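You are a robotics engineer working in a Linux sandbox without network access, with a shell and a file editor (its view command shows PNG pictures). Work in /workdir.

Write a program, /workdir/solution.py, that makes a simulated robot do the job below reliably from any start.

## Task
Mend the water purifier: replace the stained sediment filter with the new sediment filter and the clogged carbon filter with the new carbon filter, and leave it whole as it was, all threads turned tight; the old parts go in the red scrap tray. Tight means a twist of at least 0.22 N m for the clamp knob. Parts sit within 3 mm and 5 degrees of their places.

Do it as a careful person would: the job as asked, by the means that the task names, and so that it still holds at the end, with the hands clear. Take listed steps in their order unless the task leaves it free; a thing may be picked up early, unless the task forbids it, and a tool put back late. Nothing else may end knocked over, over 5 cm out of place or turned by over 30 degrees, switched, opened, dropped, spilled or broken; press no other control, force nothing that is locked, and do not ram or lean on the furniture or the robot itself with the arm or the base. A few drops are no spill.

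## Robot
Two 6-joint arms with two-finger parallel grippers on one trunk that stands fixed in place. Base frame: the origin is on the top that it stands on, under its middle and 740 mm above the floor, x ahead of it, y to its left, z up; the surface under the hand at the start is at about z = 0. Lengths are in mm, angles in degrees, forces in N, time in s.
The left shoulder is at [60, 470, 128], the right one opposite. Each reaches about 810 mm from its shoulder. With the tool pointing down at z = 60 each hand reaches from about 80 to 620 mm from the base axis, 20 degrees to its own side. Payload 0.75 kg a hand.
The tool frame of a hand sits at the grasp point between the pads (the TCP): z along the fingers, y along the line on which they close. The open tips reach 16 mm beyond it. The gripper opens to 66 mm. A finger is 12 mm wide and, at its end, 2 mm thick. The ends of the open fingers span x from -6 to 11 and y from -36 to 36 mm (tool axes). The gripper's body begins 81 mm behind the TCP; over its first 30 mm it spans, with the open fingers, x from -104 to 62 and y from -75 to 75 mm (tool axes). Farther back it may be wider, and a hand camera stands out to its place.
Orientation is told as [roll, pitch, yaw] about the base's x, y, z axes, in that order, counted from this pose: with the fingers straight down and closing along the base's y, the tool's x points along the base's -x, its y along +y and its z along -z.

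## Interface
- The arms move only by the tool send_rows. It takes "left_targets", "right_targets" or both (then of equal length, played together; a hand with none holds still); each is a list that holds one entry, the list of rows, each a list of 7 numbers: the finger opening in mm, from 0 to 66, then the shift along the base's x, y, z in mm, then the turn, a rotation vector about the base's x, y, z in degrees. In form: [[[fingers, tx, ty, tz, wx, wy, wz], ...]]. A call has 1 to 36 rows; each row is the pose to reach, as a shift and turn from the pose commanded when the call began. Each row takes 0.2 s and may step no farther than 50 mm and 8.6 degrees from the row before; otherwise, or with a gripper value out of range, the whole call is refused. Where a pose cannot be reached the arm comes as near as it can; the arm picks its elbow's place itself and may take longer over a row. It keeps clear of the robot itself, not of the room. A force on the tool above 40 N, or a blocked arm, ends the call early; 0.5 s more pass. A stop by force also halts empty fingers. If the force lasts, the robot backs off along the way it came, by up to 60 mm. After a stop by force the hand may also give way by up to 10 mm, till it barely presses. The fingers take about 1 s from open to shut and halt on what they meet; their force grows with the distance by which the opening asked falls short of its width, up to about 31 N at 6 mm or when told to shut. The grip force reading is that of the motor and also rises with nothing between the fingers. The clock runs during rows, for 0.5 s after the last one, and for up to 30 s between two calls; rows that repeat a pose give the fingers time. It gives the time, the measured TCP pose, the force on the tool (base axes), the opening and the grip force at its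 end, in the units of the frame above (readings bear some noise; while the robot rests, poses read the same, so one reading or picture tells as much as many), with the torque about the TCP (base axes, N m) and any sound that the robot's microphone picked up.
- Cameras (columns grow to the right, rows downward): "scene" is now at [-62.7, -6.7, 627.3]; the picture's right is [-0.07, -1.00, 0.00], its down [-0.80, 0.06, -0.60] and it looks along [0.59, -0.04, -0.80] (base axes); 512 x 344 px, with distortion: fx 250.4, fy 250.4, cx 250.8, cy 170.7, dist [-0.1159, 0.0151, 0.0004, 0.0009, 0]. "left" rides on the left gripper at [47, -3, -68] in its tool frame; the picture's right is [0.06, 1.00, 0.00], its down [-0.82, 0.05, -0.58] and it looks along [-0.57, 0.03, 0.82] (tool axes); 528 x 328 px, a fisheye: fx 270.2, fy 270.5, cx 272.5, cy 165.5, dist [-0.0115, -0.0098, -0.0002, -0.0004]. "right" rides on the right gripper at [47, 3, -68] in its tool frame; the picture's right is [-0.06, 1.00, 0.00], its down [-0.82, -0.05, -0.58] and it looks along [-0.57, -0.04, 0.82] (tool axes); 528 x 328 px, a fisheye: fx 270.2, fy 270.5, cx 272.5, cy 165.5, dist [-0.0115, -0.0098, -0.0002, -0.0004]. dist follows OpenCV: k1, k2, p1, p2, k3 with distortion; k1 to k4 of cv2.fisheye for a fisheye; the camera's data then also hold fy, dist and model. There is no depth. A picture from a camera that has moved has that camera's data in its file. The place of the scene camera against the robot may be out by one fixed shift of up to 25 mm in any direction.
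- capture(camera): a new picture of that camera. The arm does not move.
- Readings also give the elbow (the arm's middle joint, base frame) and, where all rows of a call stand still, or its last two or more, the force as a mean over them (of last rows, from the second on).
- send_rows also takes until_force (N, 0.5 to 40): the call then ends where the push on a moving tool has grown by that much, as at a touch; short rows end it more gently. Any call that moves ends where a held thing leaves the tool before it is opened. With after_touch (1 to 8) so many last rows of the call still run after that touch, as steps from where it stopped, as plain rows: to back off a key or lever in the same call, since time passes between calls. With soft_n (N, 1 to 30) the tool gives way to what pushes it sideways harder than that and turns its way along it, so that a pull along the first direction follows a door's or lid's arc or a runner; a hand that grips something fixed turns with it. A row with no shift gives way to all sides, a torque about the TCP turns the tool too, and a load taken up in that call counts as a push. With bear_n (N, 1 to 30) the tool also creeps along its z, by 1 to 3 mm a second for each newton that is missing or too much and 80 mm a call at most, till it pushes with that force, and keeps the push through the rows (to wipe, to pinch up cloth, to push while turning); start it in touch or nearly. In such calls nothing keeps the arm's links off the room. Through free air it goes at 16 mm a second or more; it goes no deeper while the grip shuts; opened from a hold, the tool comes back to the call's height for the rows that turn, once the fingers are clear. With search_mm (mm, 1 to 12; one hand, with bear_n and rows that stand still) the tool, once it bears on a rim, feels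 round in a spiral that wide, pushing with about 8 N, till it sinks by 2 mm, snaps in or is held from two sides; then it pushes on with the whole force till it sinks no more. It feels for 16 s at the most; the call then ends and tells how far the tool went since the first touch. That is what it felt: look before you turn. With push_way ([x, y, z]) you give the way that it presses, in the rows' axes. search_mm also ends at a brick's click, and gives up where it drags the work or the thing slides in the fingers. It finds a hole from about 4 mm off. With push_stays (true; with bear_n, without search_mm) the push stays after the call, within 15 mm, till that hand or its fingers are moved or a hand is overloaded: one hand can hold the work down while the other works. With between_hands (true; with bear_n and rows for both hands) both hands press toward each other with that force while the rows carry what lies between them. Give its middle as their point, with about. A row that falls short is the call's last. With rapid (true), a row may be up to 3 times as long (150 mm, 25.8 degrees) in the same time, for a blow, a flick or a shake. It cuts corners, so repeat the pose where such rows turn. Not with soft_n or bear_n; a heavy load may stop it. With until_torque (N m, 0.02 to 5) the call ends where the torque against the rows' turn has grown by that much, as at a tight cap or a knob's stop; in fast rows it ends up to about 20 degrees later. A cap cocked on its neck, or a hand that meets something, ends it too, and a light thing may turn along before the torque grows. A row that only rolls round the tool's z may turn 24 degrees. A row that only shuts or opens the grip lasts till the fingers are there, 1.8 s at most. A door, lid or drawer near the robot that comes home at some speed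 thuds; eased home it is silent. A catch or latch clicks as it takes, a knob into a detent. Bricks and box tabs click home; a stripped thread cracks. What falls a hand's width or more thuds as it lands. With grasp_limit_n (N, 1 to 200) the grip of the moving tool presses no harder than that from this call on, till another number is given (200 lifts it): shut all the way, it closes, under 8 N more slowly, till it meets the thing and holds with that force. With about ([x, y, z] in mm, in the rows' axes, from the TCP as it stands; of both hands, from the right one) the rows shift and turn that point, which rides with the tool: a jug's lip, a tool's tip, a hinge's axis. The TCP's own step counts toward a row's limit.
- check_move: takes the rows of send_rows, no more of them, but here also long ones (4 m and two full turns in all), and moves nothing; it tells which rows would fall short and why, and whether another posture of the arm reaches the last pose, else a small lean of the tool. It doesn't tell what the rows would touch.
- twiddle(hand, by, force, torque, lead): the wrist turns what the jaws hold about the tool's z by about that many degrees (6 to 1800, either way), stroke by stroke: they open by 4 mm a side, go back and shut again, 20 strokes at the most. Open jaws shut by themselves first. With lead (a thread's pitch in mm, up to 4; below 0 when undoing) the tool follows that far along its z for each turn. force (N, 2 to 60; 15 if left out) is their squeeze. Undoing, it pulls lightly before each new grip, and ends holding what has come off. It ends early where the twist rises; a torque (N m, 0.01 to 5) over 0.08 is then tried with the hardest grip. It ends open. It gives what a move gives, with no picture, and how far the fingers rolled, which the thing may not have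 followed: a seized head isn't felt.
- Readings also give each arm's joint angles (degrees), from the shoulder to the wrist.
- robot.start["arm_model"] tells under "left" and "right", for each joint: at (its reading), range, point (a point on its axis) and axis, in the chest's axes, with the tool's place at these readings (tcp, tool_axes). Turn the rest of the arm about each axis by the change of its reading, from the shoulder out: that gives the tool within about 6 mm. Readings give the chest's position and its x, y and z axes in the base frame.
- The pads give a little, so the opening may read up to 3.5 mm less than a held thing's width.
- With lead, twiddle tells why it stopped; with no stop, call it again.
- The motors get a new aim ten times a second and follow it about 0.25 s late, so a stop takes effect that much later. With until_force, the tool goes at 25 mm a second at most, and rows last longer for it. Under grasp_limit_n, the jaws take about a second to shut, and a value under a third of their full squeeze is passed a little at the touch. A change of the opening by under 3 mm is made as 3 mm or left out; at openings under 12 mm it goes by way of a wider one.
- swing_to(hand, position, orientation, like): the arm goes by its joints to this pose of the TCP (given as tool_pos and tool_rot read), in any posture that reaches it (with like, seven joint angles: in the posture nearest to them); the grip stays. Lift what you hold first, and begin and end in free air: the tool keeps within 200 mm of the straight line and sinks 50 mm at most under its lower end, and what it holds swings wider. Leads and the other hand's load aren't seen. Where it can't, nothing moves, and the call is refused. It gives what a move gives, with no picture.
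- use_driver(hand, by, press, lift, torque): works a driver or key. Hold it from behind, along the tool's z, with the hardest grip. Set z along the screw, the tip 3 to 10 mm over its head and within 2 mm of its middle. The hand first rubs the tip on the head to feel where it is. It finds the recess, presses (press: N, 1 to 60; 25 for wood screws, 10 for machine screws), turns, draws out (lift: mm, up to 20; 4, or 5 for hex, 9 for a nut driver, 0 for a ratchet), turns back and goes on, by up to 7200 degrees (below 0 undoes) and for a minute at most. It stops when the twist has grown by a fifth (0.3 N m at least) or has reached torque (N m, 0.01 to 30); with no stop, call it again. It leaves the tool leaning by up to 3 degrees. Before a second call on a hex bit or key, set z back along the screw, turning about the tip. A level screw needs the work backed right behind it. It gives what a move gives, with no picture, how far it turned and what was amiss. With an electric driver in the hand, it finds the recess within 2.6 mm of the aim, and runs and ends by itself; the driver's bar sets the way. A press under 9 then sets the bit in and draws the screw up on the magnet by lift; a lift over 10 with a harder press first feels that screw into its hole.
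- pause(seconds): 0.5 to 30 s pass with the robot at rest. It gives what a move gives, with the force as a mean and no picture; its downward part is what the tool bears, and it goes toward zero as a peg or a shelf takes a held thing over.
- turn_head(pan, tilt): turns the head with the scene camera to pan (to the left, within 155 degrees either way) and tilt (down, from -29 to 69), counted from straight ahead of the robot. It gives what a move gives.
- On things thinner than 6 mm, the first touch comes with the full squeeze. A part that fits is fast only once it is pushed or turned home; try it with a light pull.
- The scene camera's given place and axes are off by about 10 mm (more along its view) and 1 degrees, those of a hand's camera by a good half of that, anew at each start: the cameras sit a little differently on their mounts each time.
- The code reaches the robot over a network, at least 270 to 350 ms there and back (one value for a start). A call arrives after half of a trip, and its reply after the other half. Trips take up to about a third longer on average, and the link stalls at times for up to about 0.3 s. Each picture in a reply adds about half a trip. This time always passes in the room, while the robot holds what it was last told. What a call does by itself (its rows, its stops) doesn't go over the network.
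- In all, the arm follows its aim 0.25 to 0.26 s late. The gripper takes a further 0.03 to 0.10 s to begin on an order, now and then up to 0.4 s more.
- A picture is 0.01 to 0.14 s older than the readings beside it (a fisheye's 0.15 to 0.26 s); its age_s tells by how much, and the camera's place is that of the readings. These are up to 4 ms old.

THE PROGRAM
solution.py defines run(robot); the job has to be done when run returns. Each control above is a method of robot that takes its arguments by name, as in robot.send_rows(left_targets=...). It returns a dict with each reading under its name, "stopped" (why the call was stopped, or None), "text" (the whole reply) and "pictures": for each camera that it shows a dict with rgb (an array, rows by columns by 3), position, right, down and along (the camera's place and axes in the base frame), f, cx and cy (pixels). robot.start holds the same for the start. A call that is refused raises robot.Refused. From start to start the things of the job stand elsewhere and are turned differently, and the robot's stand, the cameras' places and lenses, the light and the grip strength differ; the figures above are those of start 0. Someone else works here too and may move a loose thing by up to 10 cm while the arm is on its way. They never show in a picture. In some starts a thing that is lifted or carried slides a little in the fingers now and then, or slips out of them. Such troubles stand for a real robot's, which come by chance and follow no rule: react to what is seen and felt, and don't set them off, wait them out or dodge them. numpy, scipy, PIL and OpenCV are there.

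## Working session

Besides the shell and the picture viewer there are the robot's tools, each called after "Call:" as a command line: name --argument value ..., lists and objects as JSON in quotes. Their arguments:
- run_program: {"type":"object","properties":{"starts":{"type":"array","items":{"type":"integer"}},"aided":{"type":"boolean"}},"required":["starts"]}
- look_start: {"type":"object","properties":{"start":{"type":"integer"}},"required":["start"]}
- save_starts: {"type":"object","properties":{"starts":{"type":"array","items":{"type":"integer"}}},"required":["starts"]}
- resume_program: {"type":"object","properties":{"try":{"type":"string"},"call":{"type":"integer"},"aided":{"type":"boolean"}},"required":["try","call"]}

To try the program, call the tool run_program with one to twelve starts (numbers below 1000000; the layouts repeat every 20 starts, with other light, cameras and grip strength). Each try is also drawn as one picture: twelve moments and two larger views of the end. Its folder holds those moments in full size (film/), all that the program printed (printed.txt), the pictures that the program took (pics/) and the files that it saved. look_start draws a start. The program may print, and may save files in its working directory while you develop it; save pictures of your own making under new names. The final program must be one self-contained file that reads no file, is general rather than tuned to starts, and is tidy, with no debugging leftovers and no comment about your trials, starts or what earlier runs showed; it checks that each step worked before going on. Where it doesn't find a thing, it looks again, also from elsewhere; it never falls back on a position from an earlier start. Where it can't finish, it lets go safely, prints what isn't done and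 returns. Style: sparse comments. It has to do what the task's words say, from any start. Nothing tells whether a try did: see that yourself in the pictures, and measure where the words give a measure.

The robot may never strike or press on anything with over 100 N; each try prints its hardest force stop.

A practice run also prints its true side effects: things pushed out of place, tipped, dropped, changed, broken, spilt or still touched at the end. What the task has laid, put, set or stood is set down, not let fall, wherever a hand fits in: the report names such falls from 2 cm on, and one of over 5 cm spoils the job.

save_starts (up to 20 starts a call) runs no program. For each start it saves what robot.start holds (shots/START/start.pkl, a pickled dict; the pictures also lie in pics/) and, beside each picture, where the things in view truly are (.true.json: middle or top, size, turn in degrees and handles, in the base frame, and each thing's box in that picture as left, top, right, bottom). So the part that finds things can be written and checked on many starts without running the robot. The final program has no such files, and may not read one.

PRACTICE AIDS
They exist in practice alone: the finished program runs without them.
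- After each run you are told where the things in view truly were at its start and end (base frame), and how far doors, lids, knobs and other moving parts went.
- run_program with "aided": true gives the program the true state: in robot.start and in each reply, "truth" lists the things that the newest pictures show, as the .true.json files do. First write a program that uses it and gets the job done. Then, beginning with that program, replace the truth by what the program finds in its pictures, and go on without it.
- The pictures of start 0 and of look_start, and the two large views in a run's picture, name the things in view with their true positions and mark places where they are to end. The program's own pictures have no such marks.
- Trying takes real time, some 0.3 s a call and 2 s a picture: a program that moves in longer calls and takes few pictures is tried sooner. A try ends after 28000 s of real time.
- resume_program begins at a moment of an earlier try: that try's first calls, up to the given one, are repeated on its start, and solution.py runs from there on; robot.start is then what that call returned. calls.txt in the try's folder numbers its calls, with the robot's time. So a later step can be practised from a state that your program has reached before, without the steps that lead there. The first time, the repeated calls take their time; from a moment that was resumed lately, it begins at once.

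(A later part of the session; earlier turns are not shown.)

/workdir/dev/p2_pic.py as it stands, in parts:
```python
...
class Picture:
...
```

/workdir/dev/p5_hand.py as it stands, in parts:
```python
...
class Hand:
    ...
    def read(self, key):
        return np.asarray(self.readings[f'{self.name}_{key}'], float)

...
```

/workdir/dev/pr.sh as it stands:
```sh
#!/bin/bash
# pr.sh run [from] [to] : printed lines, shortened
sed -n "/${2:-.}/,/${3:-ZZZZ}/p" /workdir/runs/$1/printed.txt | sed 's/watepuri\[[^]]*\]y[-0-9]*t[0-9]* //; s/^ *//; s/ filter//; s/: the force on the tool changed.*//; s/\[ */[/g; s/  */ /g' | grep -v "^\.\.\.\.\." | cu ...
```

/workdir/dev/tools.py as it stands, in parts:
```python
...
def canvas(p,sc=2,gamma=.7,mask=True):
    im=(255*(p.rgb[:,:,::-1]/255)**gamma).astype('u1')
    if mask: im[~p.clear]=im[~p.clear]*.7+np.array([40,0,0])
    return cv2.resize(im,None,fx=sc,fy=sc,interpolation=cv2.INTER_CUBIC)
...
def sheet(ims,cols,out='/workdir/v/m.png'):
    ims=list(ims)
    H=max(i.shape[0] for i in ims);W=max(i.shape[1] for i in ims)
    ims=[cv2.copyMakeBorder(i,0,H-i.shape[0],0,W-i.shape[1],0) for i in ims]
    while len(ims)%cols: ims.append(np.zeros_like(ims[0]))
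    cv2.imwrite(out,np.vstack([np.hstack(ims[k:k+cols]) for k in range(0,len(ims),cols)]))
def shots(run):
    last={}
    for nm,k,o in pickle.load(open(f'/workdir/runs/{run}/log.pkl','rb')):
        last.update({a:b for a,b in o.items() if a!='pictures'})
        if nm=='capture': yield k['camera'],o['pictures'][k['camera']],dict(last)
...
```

View /workdir/start0/pics/000_scene.png

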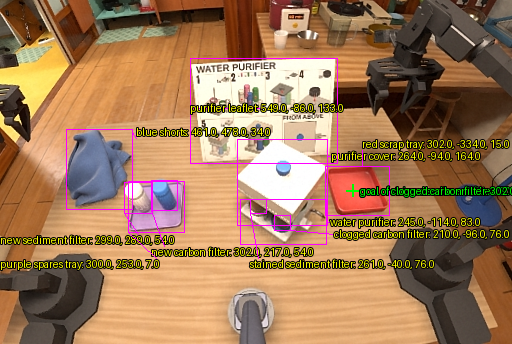

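```bash
cd /workdir; ls runs/029_start17/pics | tail -20; dev/pr.sh 029_start17 | tail -40; cat > /tmp/a.py <<'E'
exec(open('/workdir/dev/tools.py').read())
ims=[]
for c,d,last in shots('029_start17'):
    if c=='scene':
        p=Picture(d); ims.append(canvas(p,3,.8,False)[150:750,450:1200])
sheet(ims,2)
E
python3 /tmp/a.py
```

```text
434_left.json
434_left.png
437_left.json
437_left.png
440_right.json
440_right.png
441_scene.json
441_scene.png
445_right.json
445_right.png
446_scene.json
446_scene.png
449_right.json
449_right.png
450_scene.json
450_scene.png
453_right.json
453_right.png
454_scene.json
454_scene.png
look #369 l purifier ok q0.83 c0.97 2.1s [291.3 -59. ] y-91.9 d [-10.2 6. ] skew [0.3 2.4] rise -1.5 filthead[301, -67, 135]y-91t0 clamknob[302, -67, 162]y180t0
look #372 l cover ok q0.93 c1.00 1.7s [14.4 210. ] y-11.2 d [-2.9 3.6] skew [1.3 1.2] rise 0.2 puricove[19, 210, 39]y-101t0
look #374 l cover ok q0.89 c1.00 0.8s [17. 206.4] y-10.4 d [2.5 -3.7] skew [1.9 0.4] rise -2.6 puricove[19, 210, 39]y-101t0
look #376 l cover ok q0.89 c1.00 1.1s [17.2 206.7] y-10.4 d [0.2 0.3] skew [1.8 0.6] rise -2.1 puricove[19, 210, 39]y-101t0
look #379 l cover ok q0.77 c0.88 0.3s [17.5 206.5] y-10.5 d [0.4 -0.2] skew [1.7 0.6] rise -1.7 puricove[19, 210, 39]y-101t0
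close_in #379 t1065 left [15.8 208.9 80.9] z [5.5 -22.5 -52.4] q6 46.6 F [-1.7 -2. -0.1] Tz 0.06 w 53.8
seize #380 t1068 left [16.3 208.9 81.2] z [5.7 -22.5 -52.4] q6 46.5 F [-3.5 -1.8 0.5] Tz 0.10 w 32.7
lift #381 t1070 left [17.3 212.5 97. ] z [5.6 -21.7 -52.7] q6 43.6 F [-1.9 -0.8 -6.6] Tz 0.05 w 32.7
inspect #382 cover ok [29.8 -0.1 75.2] axis [-23.3 0.4] at [17.8 210.5 16.2] y-10.3 puricove[20, 214, 55]y-101t1
look #385 r purifier ok q0.65 c0.54 0.4s [307.6 -67.1] y-90.2 d [-3. 4.] skew [-2.4 -2.1] rise -10.4 filthead[301, -67, 135]y-91t0 clamknob[302, -67, 162]y180t0
carry #387 t1083 left [285.3 -62.9 267.2] z [9.2 -21.1 -52.5] q6 -0.3 F [-4.9 12.3 -8.7] Tz 0.06 w 32.7
== hover done at call 387, t=1083
390 filthead[301, -67, 135]y-91t0 puricove[299, -64, 228]y-91t2
#391 t1090 left [292.4 -57.3 268. ] z [9.4 -20.7 -52.6] q6 -1.0 F [6.7 -14.9 4.7] Tz -0.08 w 32.7
394 filthead[301, -67, 135]y-91t0 puricove[297, -62, 220]y-91t3
#395 t1099 left [290.1 -53.9 260.2] z [9.7 -21.9 -52.1] q6 -1.0 F [1.3 -1.3 -0.4] Tz -0.01 w 32.7
398 filthead[301, -67, 135]y-91t0 puricove[295, -64, 196]y-91t3
#399 t1109 left [288.2 -56.2 235.9] z [9.2 -21.7 -52.2] q6 -0.9 F [-0.8 -0.3 -2.4] Tz 0.00 w 32.7
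```

View /workdir/v/m.png

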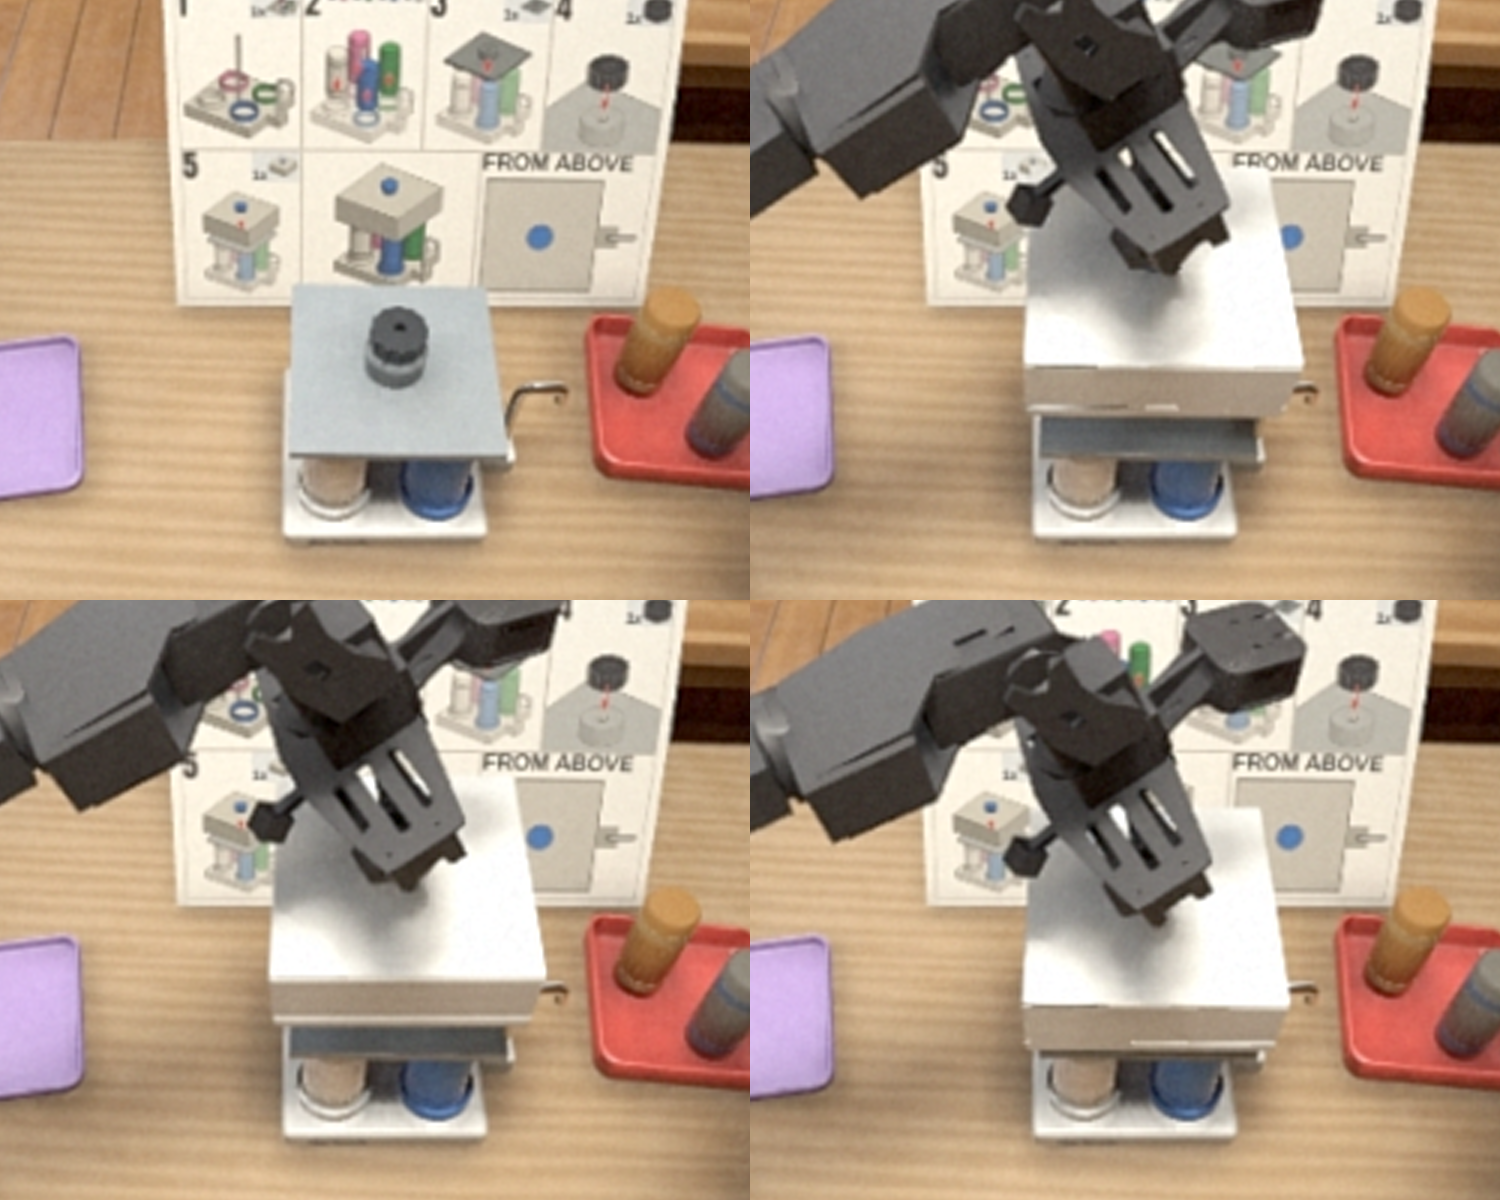

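```bash
cd /workdir; grep -H -i "SLIP\|left the tool\|SOUND" runs/*/printed.txt | cut -c1-220 | head -40
```

```text
runs/016_start16/printed.txt:      STOP 19 stopped in row 11 (right hand): the held thing left the tool; the commanded pose is now the measured one
runs/017_start36/printed.txt:      STOP 22 stopped in row 9 (right hand): the held thing left the tool; the commanded pose is now the measured one
runs/026_start3/printed.txt:      STOP 242 stopped in row 7 (right hand): the held thing left the tool; the commanded pose is now the measured one
runs/026_start3/printed.txt:TROUBLE scrap the clogged carbon filter the clogged carbon filter slipped out of the fingers
runs/026_start3/printed.txt:    raise Slipped(f'the {self.held.name} slipped out of the fingers')
runs/026_start3/printed.txt:<run_path>.Slipped: the clogged carbon filter slipped out of the fingers
runs/026_start4/printed.txt:      STOP 96 stopped in row 8 (left hand): the held thing left the tool; the commanded pose is now the measured one
runs/026_start4/printed.txt:TROUBLE unscrew the clamp knob the clamp knob slipped out of the fingers
```

```bash
cd /workdir; grep -B12 -A6 "left the tool" runs/016_start16/printed.txt | cut -c1-200; echo; grep -B10 -A6 "left the tool" runs/017_start36/printed.txt | cut -c1-200; echo; grep -B8 -A3 "left the tool" runs/026_start3/printed.txt | cut -c1-200; grep -B8 -A3 "left the tool" runs/026_start4/printed.txt | cut -c1-200; grep -n "" runs/016_start16/calls.txt | sed -n 15,22p | cut -c1-200
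```

```text
      spot #5 purifier ok q0.56 c0.93 1.3s [327.9  69.3   0. ] y-2 watepuri[344, 50, 83]y-100t0 puricove[349, 77, 164]y-100t0
      spot #6 scrap tray ok q0.71 c1.00 0.4s [ 309.2 -290.2    0. ] y-13 redscra[317, -307, 15]y-104t0
      spot #7 spares tray ok q0.72 c0.65 0.6s [329.5 270.2   0. ] y-17 purpspar[340, 288, 7]y-108t0
      spot #8 new sediment filter ok q0.62 c0.97 0.4s [309.4 311.4   4. ] y-17 newsedi[325, 331, 54]y121t0
      spot #9 new carbon filter ok q0.76 c0.82 0.5s [319.5 244.1   4. ] y-17 newcarb[328, 254, 54]y-108t0
== survey done at call 9, t=7
      look #11 r purifier ok q0.87 c1.00 3.9s [354.7  72.2] y-10.8 d [26.8  3. ] skew [-1.5  0.1] rise -2.7 puricove[349, 77, 164]y-100t0
      look #13 r purifier ok q0.81 c1.00 1.6s [355.7  75.4] y-10.7 d [0.9 3.2] skew [-1.8 -0.5] rise -4.2 puricove[349, 77, 164]y-100t0
      look #17 r purifier ok q0.70 c0.82 0.3s [355.3  75.2] y-10.9 d [-0.3 -0.2] skew [-1.5 -0.5] rise -4.7 puricove[349, 76, 164]y-100t0
    close_in #17 t35 right [354.3  71.3 203.9] z [ 14.3  26.6 -48.7] q6 0.5 F [3.3 8.7 3.4] Tz 0.01 w 54.1
    seize #18 t38 right [352.3  71.4 203.3] z [ 14.2  26.4 -48.8] q6 0.5 F [0.4 1.4 0.5] Tz -0.07 w 32.8
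      STOP 19 stopped in row 11 (right hand): the held thing left the tool; the commanded pose is now the measured one
      inspect #20 cover ok [41.4  0.8 72.5] axis [-32.4   1.5] at [352.5  73.3 174.6] y-11.2 puricove[349, 77, 164]y-100t0
    lift #20 t41 right [352.2  70.2 258.1] z [ 14.2  26.6 -48.7] q6 0.6 F [-5.  -9.9 -5.1] Tz 0.02 w 0.0
      inspect #23 cover FAIL [41.4  0.8 72.5] axis [-32.4   1.5] at [  17.5 -201.3   48.1] y17.7 puricove[349, 77, 164]y-100t0
    lower -14.2 #25 t54 right [  24.  -206.1   69. ] z [ -1.2  32.5 -47.2] q6 24.4 F [0.5 0.1 3. ] Tz -0.02 w 0.0
    release #27 t59 right [  26.2 -228.1  103.5] z [ -0.7  31.6 -47.8] q6 22.8 F [ 0.1  2.7 -2.8] Tz 0.06 w 54.1
      look #28 r cover FAIL q0.22 c0.00 1.1s [  21. -199.] y17.3 d [0. 0.] skew [-1.5 -0.5] rise 9.5 puricove[349, 77, 164]y-100t0

      look #7 r purifier ok q0.85 c1.00 2.3s [354.9  72.5] y-10.8 d [  4.2 -18. ] skew [-1.6  0.4] rise -1.8 puricove[349, 77, 164]y-100t0
      look #9 r purifier ok q0.79 c0.94 0.8s [354.7  74.1] y-10.9 d [-0.2  1.6] skew [-1.7  0.2] rise -3.0 puricove[349, 77, 164]y-100t0
      look #12 r purifier ok q0.79 c0.95 0.9s [354.8  73.9] y-10.8 d [ 0.1 -0.2] skew [-1.7  0.2] rise -2.7 puricove[349, 77, 164]y-100t0
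      look #15 r purifier ok q0.75 c0.80 0.2s [353.9  73.5] y-11.2 d [-1.  -0.5] skew [-1.8  0.6] rise -1.8 puricove[349, 77, 164]y-100t0
    close_in #15 t36 right [352.8  68.6 204.5] z [ 14.4  26.4 -48.8] q6 -0.2 F [0.3 0.4 0. ] Tz -0.01 w 53.9
    seize #16 t39 right [352.3  69.1 204.7] z [ 14.2  26.5 -48.8] q6 -0.2 F [-1.  -2.1  0.4] Tz -0.02 w 33.0
      inspect #17 cover ok [36.8  0.5 71.1] axis [-30.6  -0.7] at [354.6  74.7 124.9] y-10.5 puricove[349, 77, 164]y-100t0
      inspect #19 cover ok [35.1  0.5 72.1] axis [-29.1  -0.7] at [355.3  76.  183.7] y-10.4 puricove[349, 78, 223]y-100t1
    lift #19 t43 right [352.5  69.2 263.5] z [ 13.8  26.2 -49. ] q6 0.2 F [ -7.3 -14.1  -9.1] Tz 0.12 w 33.0
      inspect #21 cover ok [35.2  0.3 71.9] axis [-29.1  -0.7] at [355.6  76.3 184.2] y-10.4 puricove[349, 79, 223]y-100t1
      STOP 22 stopped in row 9 (right hand): the held thing left the tool; the commanded pose is now the measured one
      inspect #23 cover ok [35.7  0.7 70.4] axis [-31.7  -0.4] at [262.7 -96.7 190.5] y-12.9 puricove[147, -228, 39]y89t178
      inspect #25 cover FAIL [35.7  0.7 70.4] axis [-31.7  -0.4] at [354.6  76.1 181.8] y-12.5 puricove[146, -228, 39]y89t180
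     #25 t60 right [352.7  70.6 260.5] z [ 13.8  26.1 -49.1] q6 0.2 F [-6.  -9.6 -4.7] Tz -0.01 w 0.0
      inspect #27 cover ok [42.6  0.9 72. ] axis [-36.8  -1.2] at [ 257.8 -103.5  182.2] y-12.6 puricove[146, -228, 39]y89t180
      inspect #29 cover FAIL [42.6  0.9 72. ] axis [-36.8  -1.2] at [349.1  67.6 176.4] y-12.0 puricove[146, -228, 39]y89t180
     #29 t67 right [349.7  66.3 260. ] z [ 13.7  26.4 -49. ] q6 -0.2 F [ -7.2 -12.4  -7.3] Tz 0.05 w 0.0

    release #229 t616 left [351.8  73.2 154.2] z [ -0.5  -0.  -57.3] q6 -44.8 F [-0.3  0.8 -3.2] Tz 0.05 w 63.8
      look #230 l purifier ok q0.77 c0.65 2.6s [350.2  22.9] y-140.1 d [0.8 0.2] skew [0.8 1.2] rise -2.4 watepuri[336, 4, 83]y-137t0 filthead[164, 245, 17]y-172t0 clamknob[21, 200, 11]y107t0
== s6 done at call 230, t=616
      look #234 r purifier ok q0.78 c0.80 3.1s [363.5  15.9] y-138.7 d [13.3 -7. ] skew [-2.7  0.1] rise -1.6 watepuri[336, 4, 83]y-137t0 filthead[164, 245, 17]y-172t0 clamknob[21, 200, 11]y107t0
      look #236 r purifier ok q0.72 c0.78 1.6s [363.7  16. ] y-138.8 d [0.2 0.1] skew [-2.8 -0. ] rise -2.0 watepuri[336, 4, 83]y-137t0 filthead[164, 245, 17]y-172t0 clamknob[21, 200, 11]y107t0
      look #240 r purifier ok q0.71 c0.77 0.4s [363.9  14.9] y-139.3 d [ 0.2 -1.1] skew [-3.   0.1] rise -2.1 watepuri[336, 4, 83]y-137t0 filthead[164, 245, 17]y-172t0 clamknob[21, 200, 11]y107t0
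    close_in #240 t650 right [311.8  21.8 119.1] z [  1.1   0.9 -57.3] q6 15.2 F [ 1.3  1.5 -1.7] Tz -0.04 w 64.1
    seize #241 t653 right [311.7  21.9 119.3] z [  1.    1.  -57.3] q6 15.2 F [0.3 0.7 0.2] Tz -0.03 w 42.9
      STOP 242 stopped in row 7 (right hand): the held thing left the tool; the commanded pose is now the measured one
TROUBLE scrap the clogged carbon filter the clogged carbon filter slipped out of the fingers
== trouble7 done at call 242, t=656

height 6.63281485894827
      look #84 l purifier ok q0.76 c1.00 0.3s [279.   77.4] y7.7 d [0.6 0.3] skew [-2.7  0.2] rise -1.4 watepuri[289, 56, 83]y-82t0 filthead[285, 84, 136]y-82t0 clamknob[285, 84, 170]y63t0
height 7.513809420206418
      inspect #88 clamp knob ok [ 0.9 -0.1 16.5] axis [-0.7 -0.2] at [278.2  77.8 162.3] y7.8 clamknob[285, 84, 174]y32t1
      look #88 l purifier ok q0.77 c1.00 0.7s [279.2  75. ] y7.8 d [ 0.2 -2.4] skew [-2.8 -0.2] rise -1.6 watepuri[289, 56, 83]y-82t0 filthead[285, 84, 136]y-82t0 clamknob[285, 84, 174]y32t1
gap 10.134759749860478 rose 3.6212414324582767
      look #92 l purifier ok q0.79 c1.00 0.3s [280.8  76. ] y7.6 d [1.6 0.9] skew [-2.5 -0.2] rise -0.8 watepuri[289, 56, 83]y-82t0 filthead[285, 84, 136]y-82t0 clamknob[285, 84, 170]y35t0
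      look #94 l purifier ok q0.77 c1.00 0.3s [280.3  75.8] y7.6 d [-0.5 -0.2] skew [-2.6 -0.2] rise -1.0 watepuri[289, 56, 83]y-82t0 filthead[285, 84, 136]y-82t0 clamknob[285, 84, 170]y35t0
      STOP 96 stopped in row 8 (left hand): the held thing left the tool; the commanded pose is now the measured one
height 8.255741579468937
TROUBLE unscrew the clamp knob the clamp knob slipped out of the fingers
== trouble2 done at call 97, t=249
15:15 31.5 s send_rows
16:16 35.1 s send_rows
17:17 35.4 s capture
18:18 37.7 s send_rows
19:19 41.0 s send_rows
20:20 41.3 s capture
21:21 46.2 s send_rows
22:22 48.4 s send_rows
```

```bash
cd /workdir; python3 -c "
import pickle
s=pickle.load(open('shots/0/start.pkl','rb'))
for h in ('left','right'):
    m=s['arm_model'][h]
    print(h,m if h=='left' else [j['range'] for j in m['joints']])
print([k for k in s])
"; cat shots/0/pics/*scene*.true.json | head -c 2500; ls shots/0 shots/0/pics
```

```text
left {'at': [0.22, -19.09, 0.0, 91.11, -0.1, 109.01, 0.27], 'range': [[-175.0, 175.0], [-104.0, 70.0], [0.0, 0.0], [2.0, 178.0], [-175.0, 175.0], [-105.0, 126.0], [-175.0, 175.0]], 'point': [[60.0, 470.0, -48.0], [60.0, 470.0, 0.0], [60.0, 470.0, 0.0], [18.2, 470.2, 303.0], [208.4, 469.4, 364.7], [303.5, 469.0, 395.6], [301.6, 469.2, 290.9]], 'axis': [[0.0, 0.0, -1.0], [0.0039, 1.0, 0.0], [0.0, 0.0, 0.0], [0.0039, 1.0, 0.0], [-0.9512, 0.0037, -0.3087], [0.0033, 1.0, 0.0017], [0.018, -0.0018, 0.9998]], 'slides': [False, False, False, False, False, False, False], 'tcp': [300.0, 469.4, 195.9], 'tool_axes': [[-0.9999, -0.0022, 0.0172], [-0.0022, 1.0, 0.0018], [-0.0172, 0.0018, -0.9999]]}
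{"time_s": 0.0, "things": [{"name": "water purifier", "centre": [245.0, -114.0, 83.0], "size": [207.0, 152.0, 166.0], "yaw": -132.0, "tilt": 0, "foot_top_z": [0.0, 166.0], "box": [240, 199, 326, 244]}, {"name": "new sediment filter", "centre": [299.0, 289.0, 54.0], "size": [44.0, 44.0, 100.0], "yaw": -87.0, "tilt": 0, "foot_top_z": [4.0, 104.0], "box": [124, 182, 152, 213]}, {"name": "new carbon filter", "centre": [302.0, 217.0, 54.0], "size": [44.0, 44.0, 100.0], "yaw": -87.0, "tilt": 0, "foot_top_z": [4.0, 104.0], "box": [151, 180, 177, 210]}, {"name": "membrane filter", "centre": [267.0, -147.0, 76.0], "size": [44.0, 44.0, 100.0], "yaw": -132.0, "tilt": 0, "foot_top_z": [26.0, 126.0]}, {"name": "mineral filter", "centre": [318.0, -91.0, 76.0], "size": [44.0, 44.0, 100.0], "yaw": -132.0, "tilt": 0, "foot_top_z": [26.0, 126.0]}, {"name": "purifier cover", "centre": [264.0, -94.0, 164.0], "size": [150.0, 150.0, 78.0], "yaw": -132.0, "tilt": 0, "foot_top_z": [125.0, 203.0], "box": [237, 139, 327, 225]}, {"name": "stained sediment filter", "centre": [261.0, -40.0, 76.0], "size": [44.0, 44.0, 100.0], "yaw": -132.0, "tilt": 0, "foot_top_z": [26.0, 126.0], "box": [250, 199, 266, 213]}, {"name": "clogged carbon filter", "centre": [210.0, -96.0, 76.0], "size": [44.0, 44.0, 100.0], "yaw": -132.0, "tilt": 0, "foot_top_z": [26.0, 126.0], "box": [274, 215, 290, 230]}, {"name": "scrap", "top": [302.0, -334.0, 4.0], "size": [142.0, 142.0], "yaw": -90.0}, {"name": "red scrap tray", "centre": [302.0, -334.0, 15.0], "size": [150.0, 150.0, 30.0], "yaw": -90.0, "tilt": 0, "foot_top_z": [0.0, 30.0], "box": [325, 166, 389, 215]}, {"name": "blue shorts", "centre": [461.0, 478.0, 34.0], "corners": [[566.0, 423.0, 1.0], [535.0, 571.0, 34.0], [312.0, 516.0, 2.0], [337.0, 397.0, 3.0]], "top_z":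 115.0, "own_corners": [[471.0, 524.0, 1.0], [342.0, 515.0, 1.0], [343.0, 410.0, 6.0], [491.0, 385.0, 2.0]], "lies_open": 0.18, "neck": [385.0, 458.0, 1.0], "box": [66, 129, 132, 209]}, {"name": "purple spares tray", "centre": [300.0, 253.0, 7.0], "size": [150.0, 150.0, 13.0], "yaw": -87.0, "tilt": 0, "foot_top_z": [0.0, 13.0], "box": [128, 181, 184, 232]}, {"name": "purifier leaflet", "centre": [549.0, -86.0, 133.0], "size": [420.0, 193.0, 265.0], "yaw": -90.0, "tilt": 0, "foot_top_z": [0.0, 265.0], "box": [190, 58, 337, 163]}]}shots/0:
pics
start.pkl

shots/0/pics:
000_left.json
000_left.png
000_left.true.json
000_right.json
000_right.png
000_right.true.json
000_scene.json
000_scene.png
000_scene.true.jsonTraceback (most recent call last):
  File "<string>", line 6, in <module>
    print(h,m if h=='left' else [j['range'] for j in m['joints']])
                                                     ~^^^^^^^^^^
KeyError: 'joints'
```

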